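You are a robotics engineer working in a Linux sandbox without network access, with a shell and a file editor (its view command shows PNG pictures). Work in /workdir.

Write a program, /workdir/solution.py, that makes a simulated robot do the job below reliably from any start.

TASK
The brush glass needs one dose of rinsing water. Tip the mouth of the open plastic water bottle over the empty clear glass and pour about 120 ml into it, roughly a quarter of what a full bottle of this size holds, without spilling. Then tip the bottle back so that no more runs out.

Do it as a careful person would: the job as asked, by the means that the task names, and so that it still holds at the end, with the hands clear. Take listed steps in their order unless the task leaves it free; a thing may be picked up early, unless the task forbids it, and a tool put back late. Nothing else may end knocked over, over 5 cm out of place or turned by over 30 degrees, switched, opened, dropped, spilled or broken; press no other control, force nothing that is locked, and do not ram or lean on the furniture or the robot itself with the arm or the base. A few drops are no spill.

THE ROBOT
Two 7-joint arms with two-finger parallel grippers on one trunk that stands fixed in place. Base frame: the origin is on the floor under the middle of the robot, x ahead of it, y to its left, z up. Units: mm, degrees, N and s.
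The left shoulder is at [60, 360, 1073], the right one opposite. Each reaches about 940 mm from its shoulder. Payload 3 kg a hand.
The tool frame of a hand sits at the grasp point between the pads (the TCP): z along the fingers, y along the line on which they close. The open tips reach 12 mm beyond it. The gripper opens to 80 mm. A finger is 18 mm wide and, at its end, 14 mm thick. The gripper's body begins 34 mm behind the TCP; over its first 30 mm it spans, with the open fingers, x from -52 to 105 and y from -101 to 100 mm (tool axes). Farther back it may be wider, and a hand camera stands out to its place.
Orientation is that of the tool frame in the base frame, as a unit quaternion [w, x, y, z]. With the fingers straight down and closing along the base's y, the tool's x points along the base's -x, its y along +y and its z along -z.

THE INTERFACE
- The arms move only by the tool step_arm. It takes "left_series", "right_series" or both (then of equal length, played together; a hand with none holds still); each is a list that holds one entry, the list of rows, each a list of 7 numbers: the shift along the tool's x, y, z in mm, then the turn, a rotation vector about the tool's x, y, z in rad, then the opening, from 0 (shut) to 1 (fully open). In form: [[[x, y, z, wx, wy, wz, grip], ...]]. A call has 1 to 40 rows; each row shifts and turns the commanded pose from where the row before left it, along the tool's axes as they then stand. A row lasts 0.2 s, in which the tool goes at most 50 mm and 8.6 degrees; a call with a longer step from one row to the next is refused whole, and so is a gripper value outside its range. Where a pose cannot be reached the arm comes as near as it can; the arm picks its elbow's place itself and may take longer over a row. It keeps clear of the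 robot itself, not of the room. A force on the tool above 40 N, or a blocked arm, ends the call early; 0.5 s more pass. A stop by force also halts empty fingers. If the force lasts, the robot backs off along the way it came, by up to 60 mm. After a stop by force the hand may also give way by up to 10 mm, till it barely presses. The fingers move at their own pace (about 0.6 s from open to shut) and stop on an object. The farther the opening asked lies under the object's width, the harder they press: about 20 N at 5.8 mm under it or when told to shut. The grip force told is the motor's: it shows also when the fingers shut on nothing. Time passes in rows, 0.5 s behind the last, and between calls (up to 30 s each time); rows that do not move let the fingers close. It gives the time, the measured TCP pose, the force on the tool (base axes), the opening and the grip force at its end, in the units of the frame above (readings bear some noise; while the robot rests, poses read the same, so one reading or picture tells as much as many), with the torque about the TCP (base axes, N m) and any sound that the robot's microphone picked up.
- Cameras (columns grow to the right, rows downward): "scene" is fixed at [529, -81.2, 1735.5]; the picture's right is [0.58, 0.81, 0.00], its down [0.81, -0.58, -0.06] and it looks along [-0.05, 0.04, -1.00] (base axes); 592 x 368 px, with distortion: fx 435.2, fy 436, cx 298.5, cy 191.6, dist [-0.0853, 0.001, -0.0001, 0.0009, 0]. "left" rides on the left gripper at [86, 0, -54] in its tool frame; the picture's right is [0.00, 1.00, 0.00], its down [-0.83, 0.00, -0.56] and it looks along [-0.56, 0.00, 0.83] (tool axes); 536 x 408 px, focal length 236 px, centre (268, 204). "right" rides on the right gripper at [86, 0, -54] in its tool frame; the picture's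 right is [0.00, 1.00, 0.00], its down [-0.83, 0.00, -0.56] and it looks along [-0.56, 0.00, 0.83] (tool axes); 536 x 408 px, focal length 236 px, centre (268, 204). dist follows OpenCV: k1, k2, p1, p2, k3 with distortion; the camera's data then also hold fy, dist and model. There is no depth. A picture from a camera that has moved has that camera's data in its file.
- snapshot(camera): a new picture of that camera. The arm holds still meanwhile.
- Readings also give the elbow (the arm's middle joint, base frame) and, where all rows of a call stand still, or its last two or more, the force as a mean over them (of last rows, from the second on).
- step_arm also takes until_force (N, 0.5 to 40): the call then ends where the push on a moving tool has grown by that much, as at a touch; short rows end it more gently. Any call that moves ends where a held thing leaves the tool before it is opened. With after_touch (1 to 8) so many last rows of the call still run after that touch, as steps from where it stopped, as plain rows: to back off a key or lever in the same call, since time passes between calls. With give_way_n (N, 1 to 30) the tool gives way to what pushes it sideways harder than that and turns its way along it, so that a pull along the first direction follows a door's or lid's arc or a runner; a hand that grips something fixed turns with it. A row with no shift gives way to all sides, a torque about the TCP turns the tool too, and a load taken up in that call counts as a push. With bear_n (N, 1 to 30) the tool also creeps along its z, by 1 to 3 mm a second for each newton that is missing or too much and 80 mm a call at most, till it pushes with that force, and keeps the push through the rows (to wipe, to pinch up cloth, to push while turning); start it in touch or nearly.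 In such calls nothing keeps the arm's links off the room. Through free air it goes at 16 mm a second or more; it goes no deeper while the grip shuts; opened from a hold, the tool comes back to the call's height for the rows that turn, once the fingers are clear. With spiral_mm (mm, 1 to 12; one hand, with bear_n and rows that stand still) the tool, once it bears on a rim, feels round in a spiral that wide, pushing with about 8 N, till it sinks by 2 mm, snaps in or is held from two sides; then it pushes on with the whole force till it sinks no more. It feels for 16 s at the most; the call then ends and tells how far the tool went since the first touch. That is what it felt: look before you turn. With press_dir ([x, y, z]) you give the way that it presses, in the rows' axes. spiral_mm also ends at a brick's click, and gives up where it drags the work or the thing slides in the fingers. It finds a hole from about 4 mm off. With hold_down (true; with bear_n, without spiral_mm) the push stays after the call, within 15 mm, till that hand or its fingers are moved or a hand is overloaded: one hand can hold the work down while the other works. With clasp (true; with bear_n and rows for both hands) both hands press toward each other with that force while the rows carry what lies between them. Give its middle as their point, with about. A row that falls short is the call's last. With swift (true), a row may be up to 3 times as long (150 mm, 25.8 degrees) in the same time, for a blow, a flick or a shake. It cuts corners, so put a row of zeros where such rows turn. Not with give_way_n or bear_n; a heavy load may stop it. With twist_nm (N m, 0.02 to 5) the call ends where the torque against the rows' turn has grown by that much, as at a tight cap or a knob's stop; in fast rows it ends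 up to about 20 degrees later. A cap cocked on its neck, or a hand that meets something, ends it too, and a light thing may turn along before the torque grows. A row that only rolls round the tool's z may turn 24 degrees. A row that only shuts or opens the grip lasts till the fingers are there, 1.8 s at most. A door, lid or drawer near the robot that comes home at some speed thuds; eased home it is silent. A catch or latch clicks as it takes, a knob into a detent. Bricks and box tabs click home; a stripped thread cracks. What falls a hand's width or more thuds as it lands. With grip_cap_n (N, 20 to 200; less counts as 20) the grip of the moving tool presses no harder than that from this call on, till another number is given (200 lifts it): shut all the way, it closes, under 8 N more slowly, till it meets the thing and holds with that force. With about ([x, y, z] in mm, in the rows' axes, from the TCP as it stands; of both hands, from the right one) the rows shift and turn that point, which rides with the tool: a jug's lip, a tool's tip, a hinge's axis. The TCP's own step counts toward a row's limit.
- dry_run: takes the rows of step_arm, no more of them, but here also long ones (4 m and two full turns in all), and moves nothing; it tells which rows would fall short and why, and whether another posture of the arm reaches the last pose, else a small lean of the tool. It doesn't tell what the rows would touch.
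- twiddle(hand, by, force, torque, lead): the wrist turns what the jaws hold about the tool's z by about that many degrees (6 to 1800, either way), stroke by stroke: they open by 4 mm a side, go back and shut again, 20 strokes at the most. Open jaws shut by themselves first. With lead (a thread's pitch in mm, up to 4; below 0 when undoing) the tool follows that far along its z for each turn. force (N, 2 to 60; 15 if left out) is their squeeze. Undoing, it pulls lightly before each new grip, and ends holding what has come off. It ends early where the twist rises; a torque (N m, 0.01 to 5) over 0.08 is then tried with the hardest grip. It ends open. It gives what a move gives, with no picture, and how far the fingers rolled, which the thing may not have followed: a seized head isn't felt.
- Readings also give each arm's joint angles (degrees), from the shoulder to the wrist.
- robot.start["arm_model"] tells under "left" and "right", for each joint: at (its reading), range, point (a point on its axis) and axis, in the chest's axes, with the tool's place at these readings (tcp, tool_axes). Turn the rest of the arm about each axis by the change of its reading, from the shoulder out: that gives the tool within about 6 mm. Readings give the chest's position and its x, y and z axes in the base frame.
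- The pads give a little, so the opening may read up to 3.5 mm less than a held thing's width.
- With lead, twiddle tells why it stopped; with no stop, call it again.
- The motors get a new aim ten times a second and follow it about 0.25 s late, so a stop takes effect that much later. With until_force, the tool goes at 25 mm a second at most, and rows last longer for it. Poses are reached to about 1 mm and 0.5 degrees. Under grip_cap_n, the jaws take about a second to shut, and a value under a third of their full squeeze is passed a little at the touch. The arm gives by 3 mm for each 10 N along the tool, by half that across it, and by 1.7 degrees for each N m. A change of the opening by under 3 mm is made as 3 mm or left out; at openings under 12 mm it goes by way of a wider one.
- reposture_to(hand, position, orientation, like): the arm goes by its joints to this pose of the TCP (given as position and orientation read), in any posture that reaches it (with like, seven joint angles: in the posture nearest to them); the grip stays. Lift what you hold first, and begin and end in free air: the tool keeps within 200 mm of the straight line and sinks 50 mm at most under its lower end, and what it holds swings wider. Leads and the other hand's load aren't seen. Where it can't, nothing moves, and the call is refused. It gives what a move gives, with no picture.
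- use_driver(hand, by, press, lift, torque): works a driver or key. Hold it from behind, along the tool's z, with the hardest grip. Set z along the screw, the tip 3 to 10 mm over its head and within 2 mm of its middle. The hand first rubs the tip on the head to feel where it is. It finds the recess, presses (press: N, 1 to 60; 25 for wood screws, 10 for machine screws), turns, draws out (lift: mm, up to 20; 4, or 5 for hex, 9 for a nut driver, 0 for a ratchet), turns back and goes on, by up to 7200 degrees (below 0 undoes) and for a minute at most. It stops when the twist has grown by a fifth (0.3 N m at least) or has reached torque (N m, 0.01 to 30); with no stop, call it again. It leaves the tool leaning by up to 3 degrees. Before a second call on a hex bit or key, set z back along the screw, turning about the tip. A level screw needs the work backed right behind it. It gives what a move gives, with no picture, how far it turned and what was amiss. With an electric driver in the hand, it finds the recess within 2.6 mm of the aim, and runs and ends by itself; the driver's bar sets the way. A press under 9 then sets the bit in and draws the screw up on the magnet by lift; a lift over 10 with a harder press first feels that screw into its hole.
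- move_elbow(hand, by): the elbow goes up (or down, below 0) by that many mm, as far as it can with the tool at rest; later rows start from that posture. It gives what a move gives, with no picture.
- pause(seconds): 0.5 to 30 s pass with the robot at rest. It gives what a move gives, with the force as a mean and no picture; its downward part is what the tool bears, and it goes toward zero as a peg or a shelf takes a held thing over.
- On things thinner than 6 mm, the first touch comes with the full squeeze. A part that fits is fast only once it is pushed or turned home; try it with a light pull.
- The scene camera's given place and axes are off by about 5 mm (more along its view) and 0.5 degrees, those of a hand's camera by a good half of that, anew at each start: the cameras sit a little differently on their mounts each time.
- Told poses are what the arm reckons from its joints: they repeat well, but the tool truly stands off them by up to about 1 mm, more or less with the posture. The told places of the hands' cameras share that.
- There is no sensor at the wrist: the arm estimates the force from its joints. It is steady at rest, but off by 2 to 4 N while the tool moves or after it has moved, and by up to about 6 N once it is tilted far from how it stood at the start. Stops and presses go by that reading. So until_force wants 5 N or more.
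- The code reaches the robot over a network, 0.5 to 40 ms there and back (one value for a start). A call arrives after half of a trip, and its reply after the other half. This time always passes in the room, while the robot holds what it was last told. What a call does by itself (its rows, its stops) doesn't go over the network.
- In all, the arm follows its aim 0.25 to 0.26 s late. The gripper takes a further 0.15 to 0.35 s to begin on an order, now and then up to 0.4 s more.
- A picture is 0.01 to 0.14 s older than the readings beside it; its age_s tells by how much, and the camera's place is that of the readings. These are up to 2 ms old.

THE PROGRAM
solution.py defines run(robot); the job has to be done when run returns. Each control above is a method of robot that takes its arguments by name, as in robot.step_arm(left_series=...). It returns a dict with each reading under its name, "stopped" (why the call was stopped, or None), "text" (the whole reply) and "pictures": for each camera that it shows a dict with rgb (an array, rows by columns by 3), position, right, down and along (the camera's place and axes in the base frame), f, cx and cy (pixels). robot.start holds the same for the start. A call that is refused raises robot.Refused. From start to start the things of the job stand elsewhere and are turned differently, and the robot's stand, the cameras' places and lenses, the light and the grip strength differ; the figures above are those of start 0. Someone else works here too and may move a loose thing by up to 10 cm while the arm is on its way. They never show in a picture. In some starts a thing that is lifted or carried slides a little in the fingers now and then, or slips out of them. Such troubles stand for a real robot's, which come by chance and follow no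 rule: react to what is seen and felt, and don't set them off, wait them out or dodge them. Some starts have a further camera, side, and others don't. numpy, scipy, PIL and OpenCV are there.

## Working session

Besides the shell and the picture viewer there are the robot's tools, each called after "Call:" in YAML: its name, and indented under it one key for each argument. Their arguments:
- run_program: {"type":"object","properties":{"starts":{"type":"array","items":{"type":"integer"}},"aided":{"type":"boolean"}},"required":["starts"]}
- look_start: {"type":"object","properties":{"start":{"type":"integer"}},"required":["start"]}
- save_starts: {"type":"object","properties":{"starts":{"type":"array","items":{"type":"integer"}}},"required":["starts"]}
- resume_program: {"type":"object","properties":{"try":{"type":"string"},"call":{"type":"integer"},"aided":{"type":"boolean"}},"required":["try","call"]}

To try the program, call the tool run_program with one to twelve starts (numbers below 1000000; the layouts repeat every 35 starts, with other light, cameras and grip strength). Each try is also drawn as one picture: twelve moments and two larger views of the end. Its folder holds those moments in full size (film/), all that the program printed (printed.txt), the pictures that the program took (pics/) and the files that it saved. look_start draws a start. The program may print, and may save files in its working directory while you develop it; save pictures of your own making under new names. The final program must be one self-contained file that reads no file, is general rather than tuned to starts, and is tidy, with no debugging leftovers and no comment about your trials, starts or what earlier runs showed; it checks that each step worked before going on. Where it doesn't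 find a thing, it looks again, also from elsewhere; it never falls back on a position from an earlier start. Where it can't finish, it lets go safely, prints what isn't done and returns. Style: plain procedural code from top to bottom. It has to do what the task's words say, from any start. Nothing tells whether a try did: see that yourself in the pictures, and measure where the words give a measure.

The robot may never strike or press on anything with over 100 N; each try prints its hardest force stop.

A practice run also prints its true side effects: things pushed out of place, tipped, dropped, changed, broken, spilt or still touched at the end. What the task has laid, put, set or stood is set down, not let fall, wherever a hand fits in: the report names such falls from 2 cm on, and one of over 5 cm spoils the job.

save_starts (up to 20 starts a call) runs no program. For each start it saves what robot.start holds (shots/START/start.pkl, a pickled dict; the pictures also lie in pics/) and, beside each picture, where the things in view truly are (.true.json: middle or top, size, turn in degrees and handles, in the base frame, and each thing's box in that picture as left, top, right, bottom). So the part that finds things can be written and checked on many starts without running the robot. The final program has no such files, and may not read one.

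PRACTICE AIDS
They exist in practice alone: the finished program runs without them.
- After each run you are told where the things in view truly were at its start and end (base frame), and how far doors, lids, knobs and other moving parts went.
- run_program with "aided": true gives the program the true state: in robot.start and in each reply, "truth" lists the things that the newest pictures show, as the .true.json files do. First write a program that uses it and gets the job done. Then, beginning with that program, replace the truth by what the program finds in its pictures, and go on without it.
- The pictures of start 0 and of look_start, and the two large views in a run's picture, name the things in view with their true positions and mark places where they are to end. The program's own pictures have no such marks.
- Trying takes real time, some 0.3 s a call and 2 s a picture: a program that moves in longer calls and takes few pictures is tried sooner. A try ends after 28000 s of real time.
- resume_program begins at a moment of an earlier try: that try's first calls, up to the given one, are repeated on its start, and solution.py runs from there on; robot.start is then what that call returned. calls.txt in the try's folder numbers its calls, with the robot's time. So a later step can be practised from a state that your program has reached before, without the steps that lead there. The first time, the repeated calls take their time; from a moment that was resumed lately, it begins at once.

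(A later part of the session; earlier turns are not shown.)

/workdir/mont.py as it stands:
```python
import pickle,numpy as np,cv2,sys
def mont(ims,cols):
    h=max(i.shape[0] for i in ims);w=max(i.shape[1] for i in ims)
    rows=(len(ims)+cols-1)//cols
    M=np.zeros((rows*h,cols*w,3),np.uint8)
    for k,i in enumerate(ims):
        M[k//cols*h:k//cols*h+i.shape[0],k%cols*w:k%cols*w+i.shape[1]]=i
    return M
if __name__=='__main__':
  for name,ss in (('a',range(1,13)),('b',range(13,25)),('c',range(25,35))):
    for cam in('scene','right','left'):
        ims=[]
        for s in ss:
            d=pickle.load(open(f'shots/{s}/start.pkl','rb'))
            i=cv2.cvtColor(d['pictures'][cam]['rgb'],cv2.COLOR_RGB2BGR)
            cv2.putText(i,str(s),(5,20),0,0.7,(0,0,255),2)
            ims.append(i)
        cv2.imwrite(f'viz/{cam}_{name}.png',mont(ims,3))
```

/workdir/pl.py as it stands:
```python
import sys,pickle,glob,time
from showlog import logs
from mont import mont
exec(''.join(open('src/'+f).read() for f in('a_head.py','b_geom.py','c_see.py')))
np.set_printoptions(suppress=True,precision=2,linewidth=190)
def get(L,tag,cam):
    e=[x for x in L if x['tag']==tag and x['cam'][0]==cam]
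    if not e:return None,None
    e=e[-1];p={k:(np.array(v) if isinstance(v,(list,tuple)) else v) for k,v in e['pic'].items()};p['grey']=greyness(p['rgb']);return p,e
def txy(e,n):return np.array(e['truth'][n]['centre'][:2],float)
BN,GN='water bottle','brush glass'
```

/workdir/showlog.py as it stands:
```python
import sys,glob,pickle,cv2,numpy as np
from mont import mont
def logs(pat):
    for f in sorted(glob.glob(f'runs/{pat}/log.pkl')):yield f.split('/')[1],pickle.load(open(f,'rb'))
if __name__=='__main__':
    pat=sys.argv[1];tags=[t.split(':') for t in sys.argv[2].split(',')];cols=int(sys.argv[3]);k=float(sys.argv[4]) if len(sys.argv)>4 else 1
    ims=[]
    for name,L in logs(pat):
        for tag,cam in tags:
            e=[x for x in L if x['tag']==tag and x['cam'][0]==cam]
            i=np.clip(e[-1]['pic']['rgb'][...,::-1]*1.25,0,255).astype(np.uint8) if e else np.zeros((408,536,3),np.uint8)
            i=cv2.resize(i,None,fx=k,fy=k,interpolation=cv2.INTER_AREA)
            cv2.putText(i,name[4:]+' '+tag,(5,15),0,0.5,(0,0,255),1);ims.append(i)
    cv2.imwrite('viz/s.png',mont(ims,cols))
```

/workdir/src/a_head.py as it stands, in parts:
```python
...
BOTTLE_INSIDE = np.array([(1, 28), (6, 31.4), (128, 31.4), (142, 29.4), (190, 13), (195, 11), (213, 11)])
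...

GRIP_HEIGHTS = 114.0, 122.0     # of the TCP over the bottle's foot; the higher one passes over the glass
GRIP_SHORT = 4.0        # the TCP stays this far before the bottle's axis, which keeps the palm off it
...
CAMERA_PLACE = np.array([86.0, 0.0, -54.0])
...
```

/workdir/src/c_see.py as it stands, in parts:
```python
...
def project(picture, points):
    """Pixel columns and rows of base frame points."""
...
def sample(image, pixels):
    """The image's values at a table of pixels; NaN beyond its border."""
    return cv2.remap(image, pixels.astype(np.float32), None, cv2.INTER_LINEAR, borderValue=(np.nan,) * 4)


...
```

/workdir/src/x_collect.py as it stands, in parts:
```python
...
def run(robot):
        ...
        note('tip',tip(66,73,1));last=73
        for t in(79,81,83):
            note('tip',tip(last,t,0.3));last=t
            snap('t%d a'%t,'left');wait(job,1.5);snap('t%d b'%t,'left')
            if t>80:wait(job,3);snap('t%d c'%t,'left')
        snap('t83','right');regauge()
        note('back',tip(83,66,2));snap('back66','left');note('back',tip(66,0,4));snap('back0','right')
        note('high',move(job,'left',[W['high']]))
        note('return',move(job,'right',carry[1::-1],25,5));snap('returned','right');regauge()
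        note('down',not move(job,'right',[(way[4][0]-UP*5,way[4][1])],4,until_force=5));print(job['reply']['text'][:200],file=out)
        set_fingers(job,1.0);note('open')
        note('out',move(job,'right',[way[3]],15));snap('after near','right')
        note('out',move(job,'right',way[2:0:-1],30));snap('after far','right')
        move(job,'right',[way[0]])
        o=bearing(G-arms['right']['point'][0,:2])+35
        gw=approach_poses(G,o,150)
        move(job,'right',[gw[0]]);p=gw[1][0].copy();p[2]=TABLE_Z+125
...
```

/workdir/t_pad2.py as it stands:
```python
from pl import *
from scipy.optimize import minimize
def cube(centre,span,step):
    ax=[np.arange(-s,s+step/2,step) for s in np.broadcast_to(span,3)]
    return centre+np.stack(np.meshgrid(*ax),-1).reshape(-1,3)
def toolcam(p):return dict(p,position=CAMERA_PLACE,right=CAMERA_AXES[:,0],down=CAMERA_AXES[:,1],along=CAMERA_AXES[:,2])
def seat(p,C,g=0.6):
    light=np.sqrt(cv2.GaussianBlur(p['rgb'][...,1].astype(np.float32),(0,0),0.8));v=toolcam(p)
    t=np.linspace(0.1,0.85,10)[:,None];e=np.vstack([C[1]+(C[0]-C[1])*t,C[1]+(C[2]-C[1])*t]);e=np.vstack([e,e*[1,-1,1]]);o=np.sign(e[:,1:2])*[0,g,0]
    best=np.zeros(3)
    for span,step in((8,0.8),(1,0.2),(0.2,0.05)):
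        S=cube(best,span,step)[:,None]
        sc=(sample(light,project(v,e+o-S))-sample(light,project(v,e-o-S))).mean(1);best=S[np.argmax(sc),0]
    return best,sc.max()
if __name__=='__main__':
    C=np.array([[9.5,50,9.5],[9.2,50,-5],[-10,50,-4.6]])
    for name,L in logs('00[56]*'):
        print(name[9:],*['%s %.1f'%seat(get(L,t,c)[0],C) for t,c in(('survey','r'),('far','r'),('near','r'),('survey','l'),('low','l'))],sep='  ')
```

View /workdir/viz/s.png

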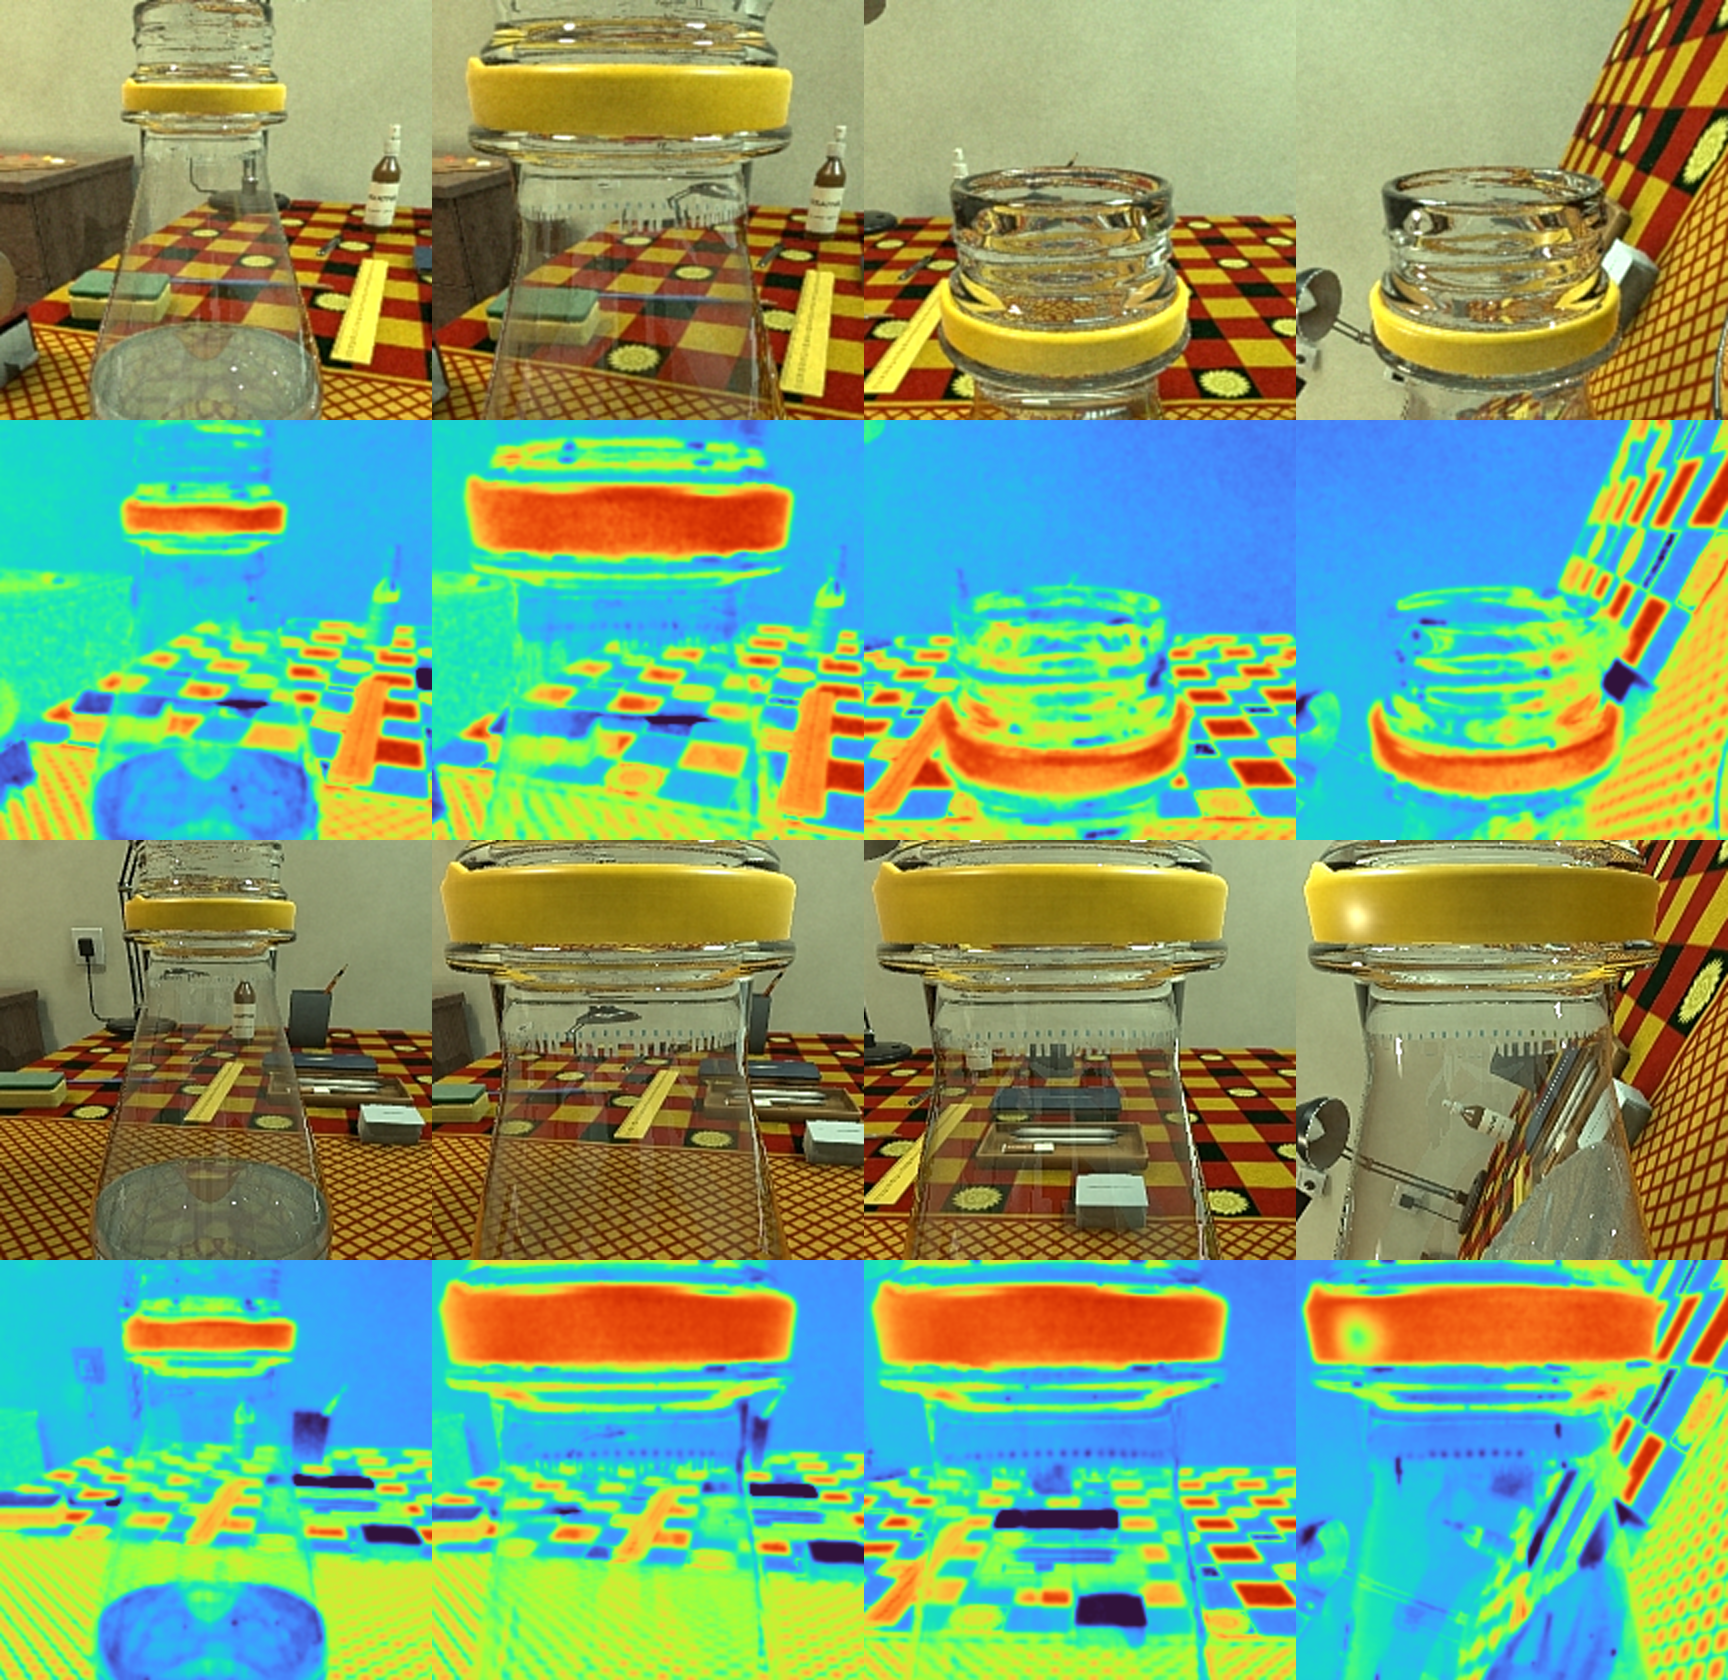

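```bash
cd /workdir && cat > t_ring.py <<'E'
from pl import *
from t_pad2 import seat,cube,toolcam
C=np.array([[9.5,50,9.5],[9.2,50,-5],[-10,50,-4.6]])
def ring(v,guess,span,R=16.3,H=2.5):
    red,green,blue=cv2.split(cv2.GaussianBlur(v['rgb'].astype(np.float32),(0,0),.8))
    yellow=np.clip(((np.minimum(red,1.1*green)-blue)/(red+15)-0.3)/0.4,0,1)
    best=guess
    for sp,step,gap in((span,1.2,3),(1.5,0.3,1.5),(0.3,0.1,1.5)):
        S=cube(best,sp,step);off=v['position'][1:]-S[:,1:]
        graze=np.arccos(R/np.linalg.norm(off,axis=1))[:,None];arc=np.linspace(-.9,.9,12);rise=np.linspace(-.7,.7,6)
        ang=np.arctan2(off[:,1],off[:,0])[:,None]+graze*np.r_[arc,[1]*6,-arc,[-1]*6]
        h=H*np.r_[[-1]*12,rise,[1]*12,-rise];r=np.r_[[R]*18,[R-.5]*12,[R]*6]
        px=project(v,S[:,None]+np.stack([np.broadcast_to(h,ang.shape),r*np.cos(ang),r*np.sin(ang)],-1))
        n=np.repeat([[0,1],[1,0],[0,-1],[-1,0]],[12,6,12,6],0)*gap
        sc=np.nan_to_num(sample(yellow,px-n)-sample(yellow,px+n)).mean(1);best=S[np.argmax(sc)]
    return best,sc.max()
if __name__=='__main__':
  A=[]
  for name,L in logs('00[56]*'):
    d=seat(get(L,'far','r')[0],C)[0];row=[]
    for t in('near','gripped','lifted','beside','t66','t83','returned'):
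        p,e=get(L,t,'r')
        if p is None:continue
        v=toolcam(p);v['position']=CAMERA_PLACE+d;tcp,rot=e['pose']['right'];b=e['truth'][BN]
        c=rot.T@(np.array(b['centre'])-tcp)+[94,0,0]
        f,s=ring(v,np.array([72,0,59.]) if t=='near' else np.array([72,0,4.]),(18,8,12));row.append('%s %.2f'%((f-c).round(1),s));A.append((t,*(f-c)))
    print(name[9:],d.round(1),*row[:2],*row[3:6])
  for t in('near','gripped','lifted','beside','t66','t83','returned'):
    a=np.array([x[1:] for x in A if x[0]==t]);print(t,a.mean(0),a.std(0))
  print(b)
E
python3 t_ring.py
```

```text
0 [1.3 2.3 3.7] [ 0.9  1.4 12.1] 0.51 [0.5 1.3 7.8] 0.48 [0.2 1.1 7.8] 0.45 [ 0.9 -1.4  7.7] 0.46 [ 1.  -1.9  7.8] 0.51
15 [ 4.   0.6 -2.3] [1.4 0.6 9.2] 0.58 [-0.1  1.7  7.3] 0.49 [-0.5  0.8  4.3] 0.42 [-0.8  0.5  3.6] 0.44 [-0.2  0.4  3.1] 0.43
2 [ 4.6  0.6 -6.2] [1.7 0.5 8.5] 0.43 [-0.9  0.6  6.4] 0.32 [-0.2  0.6  6.8] 0.32 [ 0.3 -0.2  4.4] 0.36 [-0.1 -1.3  7.6] 0.38
4 [-1.8  3.6  1.4] [ 1.8 -1.8  9.4] 0.49 [ 1.2 -2.   6.7] 0.41 [ 0.2 -1.7  4.5] 0.37 [ 0.7 -2.9  9.5] 0.48 [ 0.6 -0.9  2.9] 0.39
11 [ 0.5  0.5 -0.9] [ 0.1 -0.6  8.3] 0.53 [-0.9  0.7  4.6] 0.47 [-0.3 -0.1  6.9] 0.46 [-1.1  1.7  4.8] 0.40 [-0.7  0.6  6.9] 0.45
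13 [2.1 2.  2.4] [ 1.4 -0.2  7.7] 0.53 [0.2 0.6 5.3] 0.47 [-0.4  0.1  3.8] 0.32 [-1.1  0.1  3.5] 0.41 [-1.4 -0.2  3.7] 0.43
17 [-0.5  2.1  5. ] [1.6 0.2 7.7] 0.48 [ 0.5 -0.3  5.4] 0.40 [ 1. -1.  5.] 0.42 [ 1.2 -2.2 10.6] 0.41 [ 0.5 -3.2 10.5] 0.43
22 [-1.7 -0.1  0.1] [ 2.1 -0.   7.5] 0.53 [1.  0.8 7.5] 0.30 [ 1.4 -0.1  3.9] 0.36 [0.5 0.8 3.3] 0.38 [ 0.6 -0.1  6.2] 0.36
26 [ 6.9 -0.8 -5. ] [0.3 1.9 9.9] 0.63 [0.  0.8 4.9] 0.54 [-0.2  1.1  7.9] 0.46 [-0.7 -0.9 10.6] 0.41 [-1.  -1.4 10.7] 0.45
29 [ 1.9 -1.2  0.4] [2.3 0.9 6.8] 0.55 [1.  0.7 6. ] 0.51 [ 1.1 -0.1  3.9] 0.44 [ 1.8 -2.2  8.2] 0.49 [ 1.1 -2.3  7.6] 0.50
3 [ 0.1 -2.1 -3.2] [ 0.7 -1.1  8.9] 0.54 [-0.  -1.   6.1] 0.46 [-0.7 -0.3  4.8] 0.45 [-0.7 -0.9  4.4] 0.42 [-0.  -0.5  4.9] 0.43
32 [ 1.  -0.7 -1.1] [ 1.1 -0.2 10.2] 0.52 [0.  0.  7.3] 0.49 [ 0.6 -0.4  7.6] 0.49 [ 0.3 -0.1  4.9] 0.43 [-1.5 -2.8 11. ] 0.40
6 [-0.3  0.5  5.3] [ 1.6  1.1 11.5] 0.49 [ 0.5 -0.4  6.3] 0.44 [ 0.9 -1.1  7.1] 0.37 [0.7 4.2 9. ] 0.35 [ 1.1 -1.1  5.9] 0.42
7 [ 1.3  3.6 -2.9] [ 0.9 -1.   7.6] 0.58 [ 0.8 -1.2  4.8] 0.54 [ 0.8 -0.2  8.2] 0.54 [ 0.7 -2.5  8.6] 0.52 [ 0.2 -1.8  9.4] 0.56
8 [ 4.4  3.  -0.1] [ 0.8 -0.   6.2] 0.53 [0.5 0.6 6.8] 0.48 [ 0.3 -0.2  5.1] 0.50 [-0.7 -0.1  5.4] 0.43 [-0.5 -0.8  7.4] 0.43
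9 [-4.4  0.3  7.2] [ 1.6 -0.4  8.1] 0.43 [1.6 0.  6.1] 0.20 [ 1.9 -0.1  5.9] 0.21 [1.8 0.1 5.8] 0.18 [ 2.2 -0.4  6.9] 0.19
near [1.27 0.07 8.72] [0.59 0.94 1.56]
gripped [0.37 0.18 6.19] [0.67 0.94 0.97]
lifted [0.24 0.03 5.58] [0.95 0.79 1.48]
beside [ 0.38 -0.1   5.86] [0.73 0.74 1.55]
t66 [ 0.23 -0.37  6.52] [0.94 1.7  2.52]
t83 [ 0.12 -1.11  7.03] [0.96 1.06 2.48]
returned [0.27 0.23 5.66] [0.97 0.95 1.87]
{'name': 'water bottle', 'centre': [615.0, 174.0, 890.0], 'size': [64.0, 64.0, 213.0], 'yaw': 39.0, 'tilt': 0, 'foot_top_z': [783.0, 997.0]}
```

```bash
cd /workdir && cat > t_ring2.py <<'E'
from t_ring import *
D=[]
for name,L in logs('00[56]*'):
    d=seat(get(L,'far','r')[0],C)[0]
    for t in('near','gripped','beside','t66','t83'):
        p,e=get(L,t,'r');v=toolcam(p);v['position']=CAMERA_PLACE+d;tcp,rot=e['pose']['right'];b=e['truth'][BN]
        D.append((t,v,rot.T@(np.array(b['centre'])-tcp)+[94,0,0],name))
for R,H in((15.0,2.0),(15.2,1.9),(15.2,2.1),(15.4,2.1)):
    A=[]
    for t,v,c,n in D:
        f,s=ring(v,c.round(),(4,4,6),R,H);A.append((t,*(f-c),s))
    print(R,H)
    for t in('near','gripped','beside','t66','t83'):
        a=np.array([x[1:] for x in A if x[0]==t]);print('  ',t,a.mean(0),a.std(0))
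E
python3 t_ring2.py
```

```text
15.0 2.0
   near [1.27 0.41 0.09 0.57] [0.53 1.03 3.79 0.06]
   gripped [ 0.45  0.15 -0.38  0.45] [0.51 0.71 1.8  0.09]
   beside [ 1.    0.   -0.85  0.43] [0.94 0.67 1.84 0.1 ]
   t66 [ 0.23  0.58 -0.47  0.43] [1.29 1.25 1.62 0.1 ]
   t83 [ 0.58 -0.33 -0.31  0.45] [0.62 0.78 1.96 0.1 ]
15.2 1.9
   near [1.22 0.33 0.42 0.57] [0.51 0.88 3.03 0.07]
   gripped [ 0.34 -0.02 -0.19  0.42] [0.47 0.64 1.5  0.08]
   beside [ 0.75 -0.15 -0.15  0.41] [0.83 0.52 1.36 0.07]
   t66 [ 0.15  0.35 -0.6   0.41] [1.27 0.98 1.41 0.08]
   t83 [ 0.55 -0.24 -0.07  0.41] [0.58 0.93 2.59 0.08]
15.2 2.1
   near [1.31 0.45 1.73 0.58] [0.54 1.02 3.97 0.06]
   gripped [0.52 0.23 0.98 0.46] [0.46 0.9  2.37 0.1 ]
   beside [ 0.89 -0.13 -0.22  0.46] [0.7  0.54 1.15 0.1 ]
   t66 [ 0.19 -0.21  0.55  0.44] [1.3  0.7  2.31 0.1 ]
   t83 [ 0.55 -0.59  1.35  0.45] [0.56 0.85 2.48 0.09]
15.4 2.1
   near [1.29 0.23 1.64 0.58] [0.54 0.84 2.49 0.06]
   gripped [0.47 0.2  1.32 0.46] [0.47 0.7  1.75 0.1 ]
   beside [ 0.91 -0.12  0.64  0.44] [0.84 0.75 1.77 0.09]
   t66 [ 0.42 -0.09  0.8   0.44] [0.73 0.63 1.62 0.09]
   t83 [ 0.43 -0.24  0.86  0.45] [0.62 0.9  2.22 0.09]
```

```bash
cd /workdir && cat > t_ring3.py <<'E'
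from t_ring import *
ims=[]
for name,L in list(logs('006*'))[:4]:
    d=seat(get(L,'far','r')[0],C)[0]
    for t in('near','gripped'):
        p,e=get(L,t,'r');v=toolcam(p);v['position']=CAMERA_PLACE+d;tcp,rot=e['pose']['right'];b=e['truth'][BN]
        c=rot.T@(np.array(b['centre'])-tcp)+[94,0,0];f,s=ring(v,c.round(),(4,4,6),15.2,2.0)
        red,green,blue=cv2.split(cv2.GaussianBlur(v['rgb'].astype(np.float32),(0,0),.8))
        yellow=np.clip(((np.minimum(red,1.1*green)-blue)/(red+15)-0.3)/0.4,0,1)
        im=np.vstack([np.clip(p['rgb'][0:90,170:370,::-1]*1.5,0,255).astype(np.uint8),np.dstack([yellow[0:90,170:370]*255]*3).astype(np.uint8)]);im=cv2.resize(im,None,fx=4,fy=4,interpolation=cv2.INTER_NEAREST)
        a=np.radians(np.arange(-180,1,6))
        for h in(-2,2):
            for u in project(v,f+np.c_[np.full(len(a),h),15.2*np.cos(a),15.2*np.sin(a)]):cv2.circle(im,(int((u[0]-170+.5)*4),int((u[1]+.5)*4)),1,(255,0,0),-1)
        ims.append(im)
cv2.imwrite('viz/s.png',mont(ims[:4],2))
E
python3 t_ring3.py
```

```text
(no output)
```

View /workdir/viz/s.png

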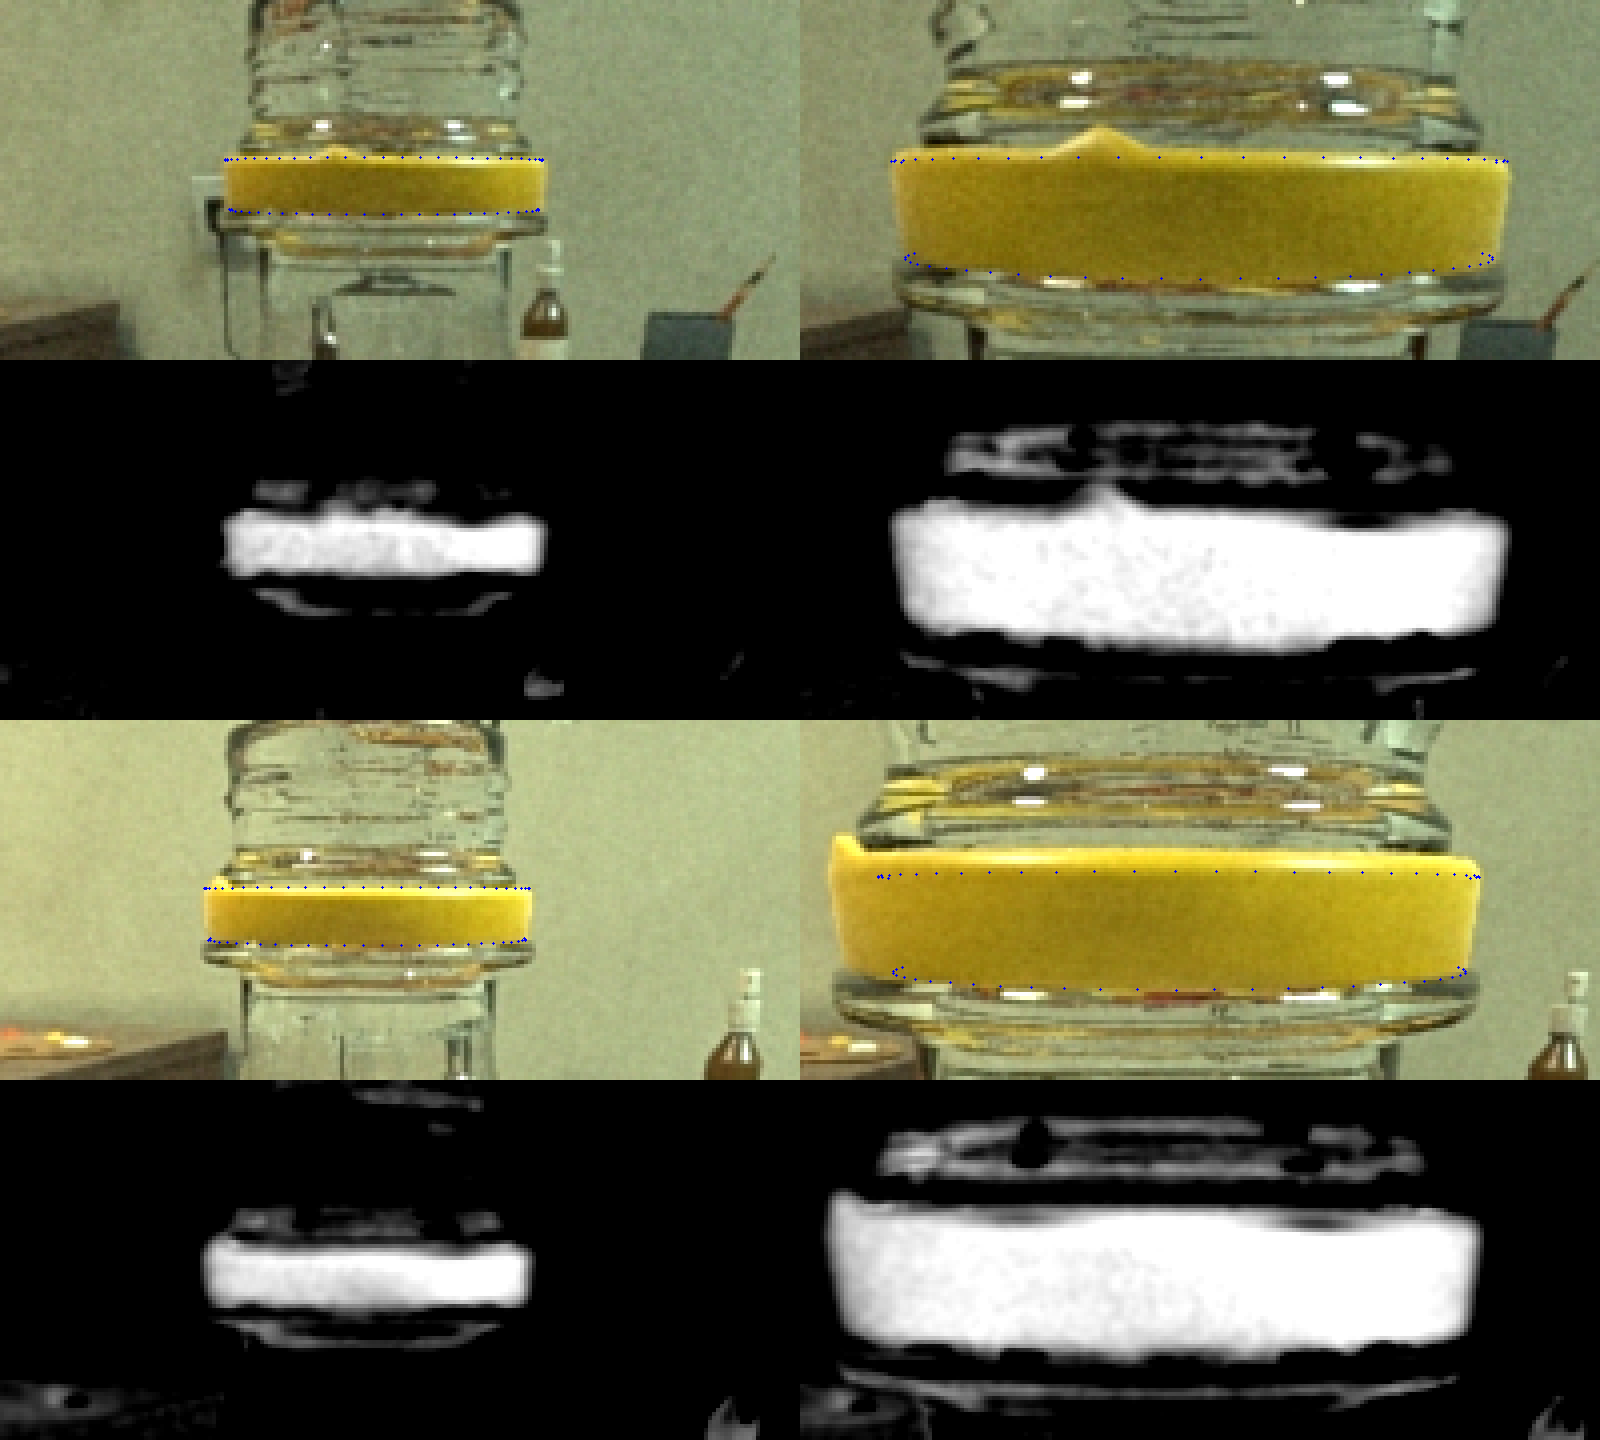

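```bash
cd /workdir && python3 - <<'E'
s=open('t_ring.py').read()
i=s.index('def ring');j=s.index("if __name__")
s=s[:i]+'''def ring(v,guess,span,R=15.2,H=2.0):
    red,green,blue=cv2.split(cv2.GaussianBlur(v['rgb'].astype(np.float32),(0,0),.8))
    yellow=np.clip(((np.minimum(red,1.1*green)-blue)/(red+15)-0.3)/0.35,0,1)
    best=guess;scale=235/(guess[2]-v['position'][2])
    for sp,step,gap in((span,1.0,1.3*scale),((1.2,1.2,4),0.3,0.5*scale),((0.3,0.3,1),0.1,2.5)):
        soft=cv2.GaussianBlur(yellow,(0,0),gap/2)
        S=cube(best,sp,step);off=v['position'][1:]-S[:,1:]
        graze=np.arccos(R/np.linalg.norm(off,axis=1))[:,None];arc=np.linspace(-.8,.8,8);rise=np.linspace(-.6,.6,6)
        ang=np.arctan2(off[:,1],off[:,0])[:,None]+graze*np.r_[arc,[1]*6,-arc,[-1]*6]
        h=H*np.r_[[-1]*8,rise,[1]*8,-rise]
        px=project(v,S[:,None]+np.stack([np.broadcast_to(h,ang.shape),R*np.cos(ang),R*np.sin(ang)],-1))
        n=np.repeat([[0,1],[1,0],[0,-1],[-1,0]],[8,6,8,6],0)*gap
        sc=np.nan_to_num(sample(soft,px-n)-sample(soft,px+n)).mean(1);best=S[np.argmax(sc)]
    return best,sc.max()
'''+s[j:]
open('t_ring.py','w').write(s)
E
time python3 t_ring.py
```

```text
0 [1.3 2.3 3.7] [ 1.   0.7 -2.8] 0.77 [ 0.6  0.3 -1.2] 0.69 [ 0.3  0.  -1.2] 0.66 [ 1.   0.6 -1.5] 0.64 [ 1.1 -0.1 -0.9] 0.61
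15 [ 4.   0.6 -2.3] [ 1.6  0.6 -1.8] 0.80 [ 0.4  0.9 -0.8] 0.72 [0.6 0.8 0.3] 0.48 [ 1.   0.5 -0.9] 0.56 [ 1.5  0.3 -1.5] 0.56
2 [ 4.6  0.6 -6.2] [ 2.8  0.3 -3.5] 0.68 [ 0.8  0.1 -1.4] 0.53 [ 1.4  0.4 -0.8] 0.51 [ 1.2 -0.1 -0.2] 0.54 [ 1.7 -0.4 -0.4] 0.51
4 [-1.8  3.6  1.4] [ 1.4 -1.3 -0.4] 0.81 [ 0.9 -1.1  0.8] 0.72 [ 0.3 -1.5  0.5] 0.71 [0.5 1.8 7.7] 0.48 [ 0.9 -0.8 -0.6] 0.74
11 [ 0.5  0.5 -0.9] [ 0.  -0.3 -1.5] 0.77 [-0.9  0.8  0.1] 0.68 [-0.2  0.6  0.1] 0.66 [-1.   1.3 -1. ] 0.71 [-0.5  1.7 -1.2] 0.71
13 [2.1 2.  2.4] [ 1.5  0.2 -2.4] 0.75 [ 0.2  0.4 -0.1] 0.66 [ 3.5 -0.8 -4.4] 0.44 [ 0.3  0.1 -0.3] 0.57 [ 0.7  0.1 -1.3] 0.60
17 [-0.5  2.1  5. ] [ 1.2 -0.  -2.7] 0.74 [ 0.3 -0.1  1.2] 0.65 [ 0.9 -0.8  0.9] 0.67 [0.8 0.1 0.6] 0.70 [ 0.1 -0.7  0.2] 0.72
22 [-1.7 -0.1  0.1] [ 1.7  0.1 -1.8] 0.76 [ 0.3 -0.3 -0.4] 0.51 [ 0.8 -0.1  0. ] 0.52 [-0.2  0.8 -1.2] 0.49 [-0.4  2.1 -6.4] 0.47
26 [ 6.9 -0.8 -5. ] [ 0.9  1.7 -1. ] 0.82 [ 0.6  0.9 -0.4] 0.67 [ 1.   0.1 -0.5] 0.63 [ 0.9  0.5 -0.2] 0.55 [ 0.6 -0.   0. ] 0.60
29 [ 1.9 -1.2  0.4] [ 2.2  0.8 -2.6] 0.77 [ 1.1 -0.  -0.6] 0.68 [ 1.1 -0.1 -0.2] 0.69 [ 1.9 -1.  -0.8] 0.66 [ 1.1 -1.1 -1.1] 0.61
3 [ 0.1 -2.1 -3.2] [ 1.5 -0.9 -2.3] 0.78 [ 0.7 -0.7 -0.2] 0.65 [ 0.2 -0.4  0.2] 0.61 [ 0.3 -0.9 -0.7] 0.56 [ 1.  -0.8 -0.8] 0.58
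32 [ 1.  -0.7 -1.1] [ 1.  -0.3 -0.4] 0.80 [0.1 0.5 0.8] 0.70 [0.7 0.2 0.9] 0.70 [ 0.9 -0.3 -0. ] 0.69 [ 0.8  0.4 -4.9] 0.64
6 [-0.3  0.5  5.3] [ 1.4  0.5 -2.3] 0.71 [ 0.3 -0.9  0.5] 0.65 [ 0.7 -0.2  0.8] 0.62 [0.7 3.4 2.4] 0.46 [ 0.9 -0.4  0.1] 0.66
7 [ 1.3  3.6 -2.9] [ 0.9 -0.7 -2.5] 0.79 [ 0.8 -0.8 -0.2] 0.73 [ 0.8 -0.5  0.3] 0.73 [ 0.7 -0.7 -0.6] 0.68 [0.2 0.  0.3] 0.72
8 [ 4.4  3.  -0.1] [ 1.1  0.2 -2.5] 0.71 [1.  0.4 0.3] 0.62 [ 0.5 -0.   0.6] 0.65 [-0.4  0.4  0.2] 0.60 [0.1 0.3 0.2] 0.61
9 [-4.4  0.3  7.2] [ 0.9 -0.2 -1.1] 0.72 [-22.2   4.6  -9.6] 0.20 [-0.6  0.9 -0.8] 0.22 [-5.7  3.8 12.1] 0.22 [1.  0.4 0.4] 0.25
near [ 1.32  0.08 -1.98] [0.6  0.7  0.86]
gripped [-0.94  0.32 -0.72] [5.51 1.28 2.4 ]
lifted [-1.09  0.38 -0.54] [6.71 1.63 1.63]
beside [ 0.75 -0.09 -0.19] [0.86 0.6  1.24]
t66 [0.18 0.65 0.97] [1.66 1.33 3.58]
t83 [ 0.67  0.06 -1.12] [0.59 0.83 1.83]
returned [-0.98  0.41 -0.57] [6.56 1.73 1.48]
{'name': 'water bottle', 'centre': [615.0, 174.0, 890.0], 'size': [64.0, 64.0, 213.0], 'yaw': 39.0, 'tilt': 0, 'foot_top_z': [783.0, 997.0]}
real	0m11.727s
user	0m10.713s
sys	0m1.539s
```

```bash
cd /workdir && cat > t_lev.py <<'E'
from t_ring import *
def level(v,ringc):
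    hs=np.arange(70,186,0.25);r=np.interp(hs,*BOTTLE_INSIDE.T)[:,None];a=np.radians(np.linspace(25,155,40))
    P=ringc+np.stack([np.broadcast_to(hs[:,None]-201,(len(hs),40)),r*np.cos(a),r*np.sin(a)],-1)
    px=project(v,P);n=np.stack([np.cos(a),-np.sin(a)],-1)*3
    cov=np.clip(v['grey'],0,0.4)
    sc=np.nan_to_num(sample(cov,px-n)-sample(cov,px+n)).mean(1);k=np.argmax(sc)
    return hs[k],sc[k],sc[np.abs(hs-hs[k])>5].max(),px[k],hs[np.argmax(np.where(np.abs(hs-hs[k])>5,sc,-1))]
if __name__=='__main__':
  ims=[]
  for name,L in logs('00[56]*'):
    d=seat(get(L,'far','r')[0],C)[0];row=[]
    for t in('near','gripped','beside','back0'):
        p,e=get(L,t,'r');v=toolcam(p);v['position']=CAMERA_PLACE+d;tcp,rot=e['pose']['right'];b=e['truth'][BN]
        c=rot.T@(np.array(b['centre'])-tcp)+[95,0,0]
        f,s=ring(v,c,(3,3,3),15.4)
        h,s1,s2,px,h2=level(v,f);row.append('%.1f (%.2f %.2f@%.0f)'%(h,s1,s2,h2))
        im=np.clip(p['rgb'][140:408,140:400,::-1]*1.6,0,255).astype(np.uint8);im=cv2.resize(im,None,fx=1.6,fy=1.6)
        for u in px[::3]:cv2.circle(im,(int((u[0]-140+.5)*1.6),int((u[1]-140+.5)*1.6)),1,(0,0,255),-1)
        ims.append(im)
    print(name[9:],*row)
  cv2.imwrite('viz/s.png',mont(ims[:12],4))
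E
python3 t_lev.py
```

```text
0 141.2 (0.19 0.01@131) 140.8 (0.27 0.03@185) 140.2 (0.24 0.06@180) 113.8 (0.25 0.06@180)
15 140.8 (0.17 0.11@168) 140.5 (0.25 0.11@182) 140.8 (0.30 0.04@146) 114.5 (0.19 0.05@132)
2 166.0 (0.16 0.15@142) 140.5 (0.22 0.03@168) 139.8 (0.23 0.03@180) 112.8 (0.21 0.03@122)
4 140.0 (0.16 0.03@150) 139.8 (0.26 0.02@181) 139.5 (0.28 0.07@176) 112.5 (0.26 0.07@176)
11 140.5 (0.20 0.06@154) 139.5 (0.27 0.04@172) 140.2 (0.27 0.02@178) 112.8 (0.24 0.06@104)
13 141.8 (0.16 0.11@158) 140.0 (0.24 0.13@175) 141.8 (0.25 0.08@183) 115.0 (0.17 0.09@183)
17 140.2 (0.18 0.02@101) 139.0 (0.25 0.05@183) 139.0 (0.28 0.09@174) 112.0 (0.24 0.10@174)
22 141.2 (0.04 0.01@178) 140.5 (0.08 0.01@160) 140.2 (0.27 0.06@182) 113.2 (0.23 0.06@182)
26 143.5 (0.03 0.01@158) 138.5 (0.05 0.03@178) 139.5 (0.27 0.01@85) 111.5 (0.22 0.06@120)
29 141.0 (0.07 0.02@177) 140.5 (0.27 0.02@177) 139.5 (0.26 0.09@183) 112.5 (0.26 0.08@183)
3 141.2 (0.13 0.09@147) 140.2 (0.27 0.07@169) 139.8 (0.29 0.02@121) 112.8 (0.24 0.05@138)
32 140.0 (0.16 0.08@172) 139.2 (0.24 0.04@169) 139.2 (0.27 0.05@157) 112.2 (0.27 0.05@163)
6 184.0 (0.04 0.03@141) 140.8 (0.11 0.02@158) 139.2 (0.28 0.06@183) 111.8 (0.24 0.04@183)
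7 140.8 (0.16 0.05@158) 139.8 (0.27 0.05@174) 139.8 (0.27 0.05@177) 113.0 (0.25 0.04@177)
8 141.8 (0.11 0.01@164) 140.0 (0.14 0.03@146) 140.0 (0.25 0.15@176) 112.8 (0.26 0.15@176)
9 140.0 (0.13 0.09@154) 140.2 (0.21 0.10@171) 141.2 (0.23 0.03@177) 112.8 (0.20 0.04@122)
```

View /workdir/viz/s.png

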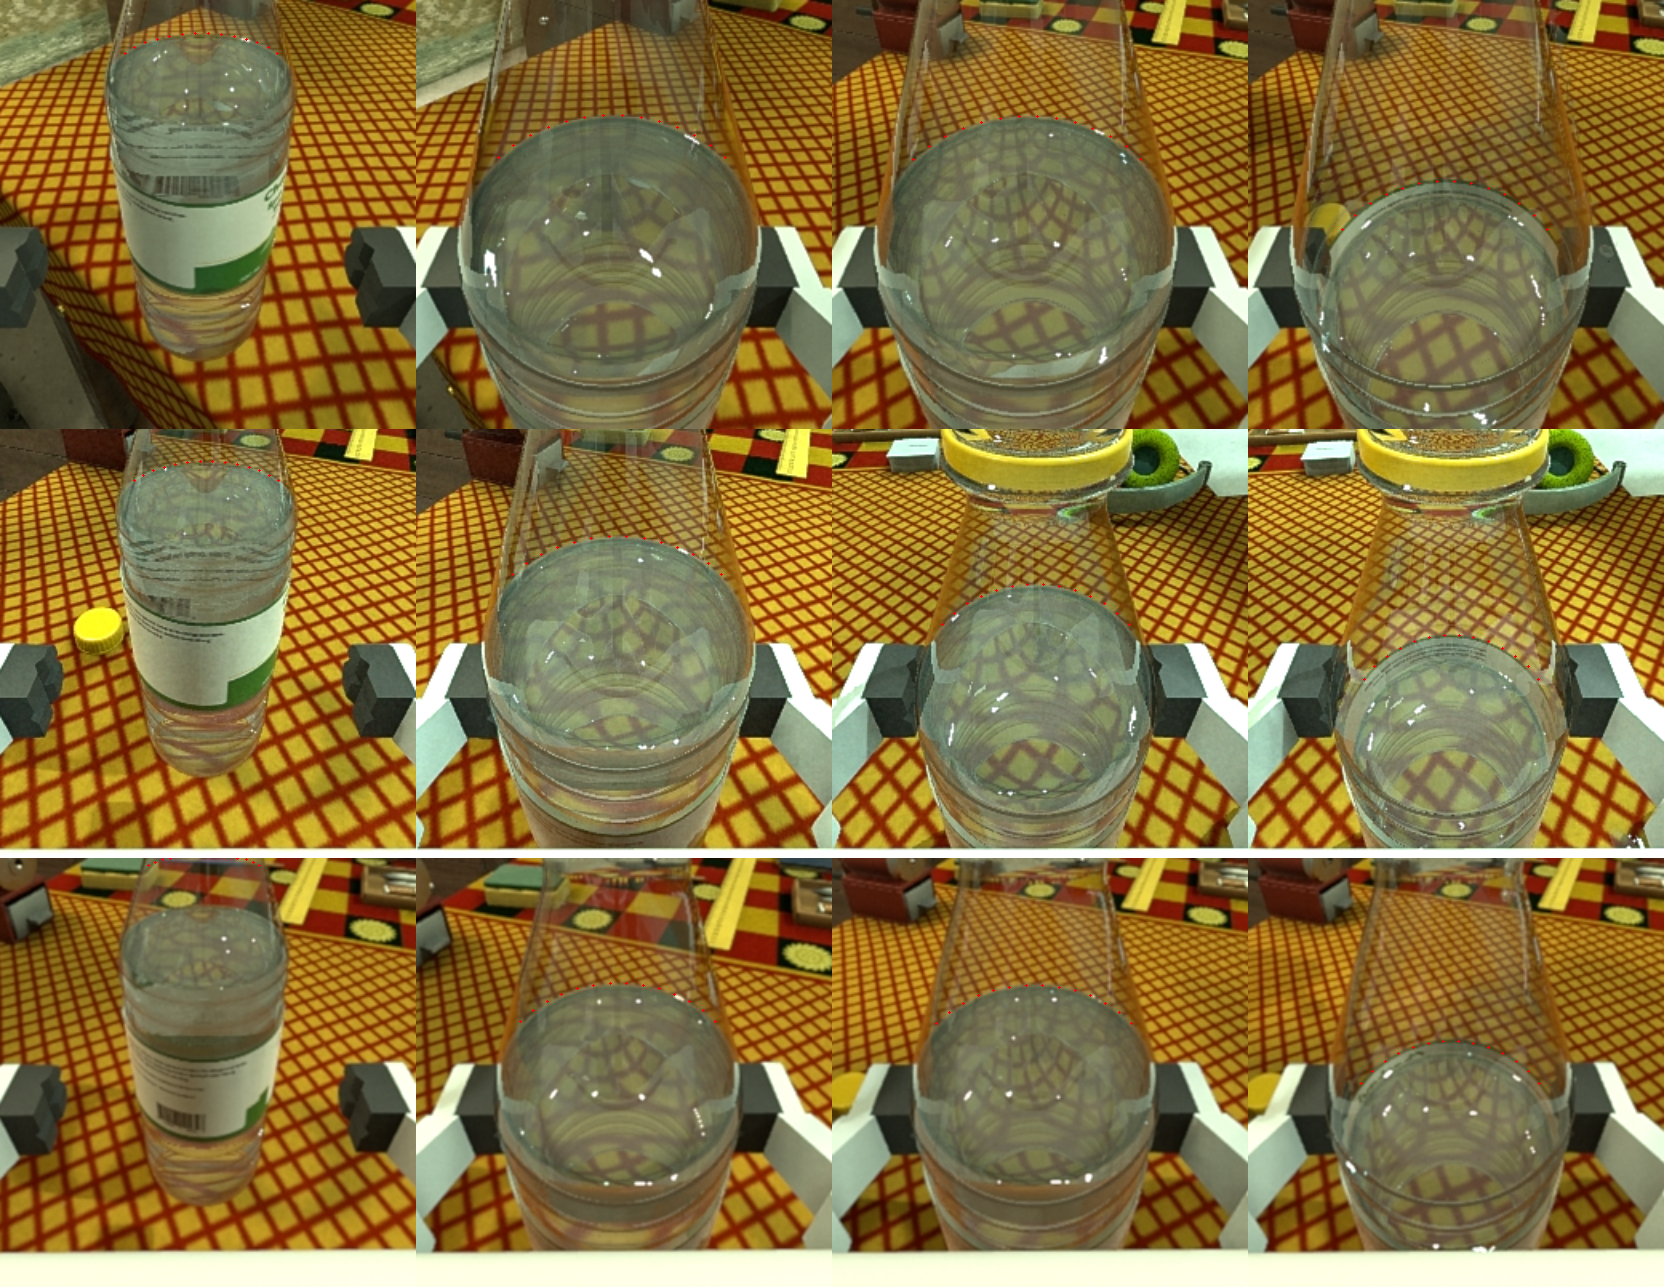

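```bash
cd /workdir && sed -i 's/GRIP_HEIGHTS = 114.0, 122.0/GRIP_HEIGHTS = 118.0, 122.0/' src/a_head.py && python3 t_plan.py | awk '{print $1,$2,$4,$6,$8,$10,$11}' | tr '\n' ';' && cat src/a_head.py src/b_geom.py src/d_move.py src/x_collect.py > solution.py
```

```text
0 0.5s 86 118 35 30 14;1 0.5s 62 118 44 42 14;2 0.4s 65 122 9 33 14;3 0.4s 55 122 9 37 14;4 0.6s 57 118 41 26 14;5 0.4s 67 118 65 40 14;6 0.7s 79 118 65 39 14;7 0.6s 68 118 37 23 14;8 0.7s 76 118 65 34 14;9 0.5s 64 118 19 25 14;10 0.5s 64 118 24 42 14;11 0.5s 59 118 65 42 11;12 0.4s 76 118 31 42 14;13 0.4s 63 118 65 42 14;14 0.5s 62 118 65 21 14;15 0.5s 67 118 65 22 14;16 0.5s 57 118 24 25 14;17 0.5s 54 118 65 28 14;18 0.6s 43 118 9 26 14;19 0.6s 51 118 65 27 13;20 0.6s 74 118 65 30 14;21 0.4s 56 118 65 25 14;22 0.5s 88 118 65 28 14;23 0.4s 64 122 9 40 14;24 0.7s 54 118 42 42 14;25 0.5s 45 118 15 18 14;26 0.4s 105 118 49 30 14;27 0.4s 76 118 56 40 14;28 0.5s 77 118 65 42 14;29 0.7s 79 118 65 21 13;30 0.5s 72 122 9 43 14;31 0.5s 61 118 65 42 14;32 0.7s 52 118 57 43 14;33 0.5s 84 118 65 23 14;34 0.5s 72 118 65 41 11;
```

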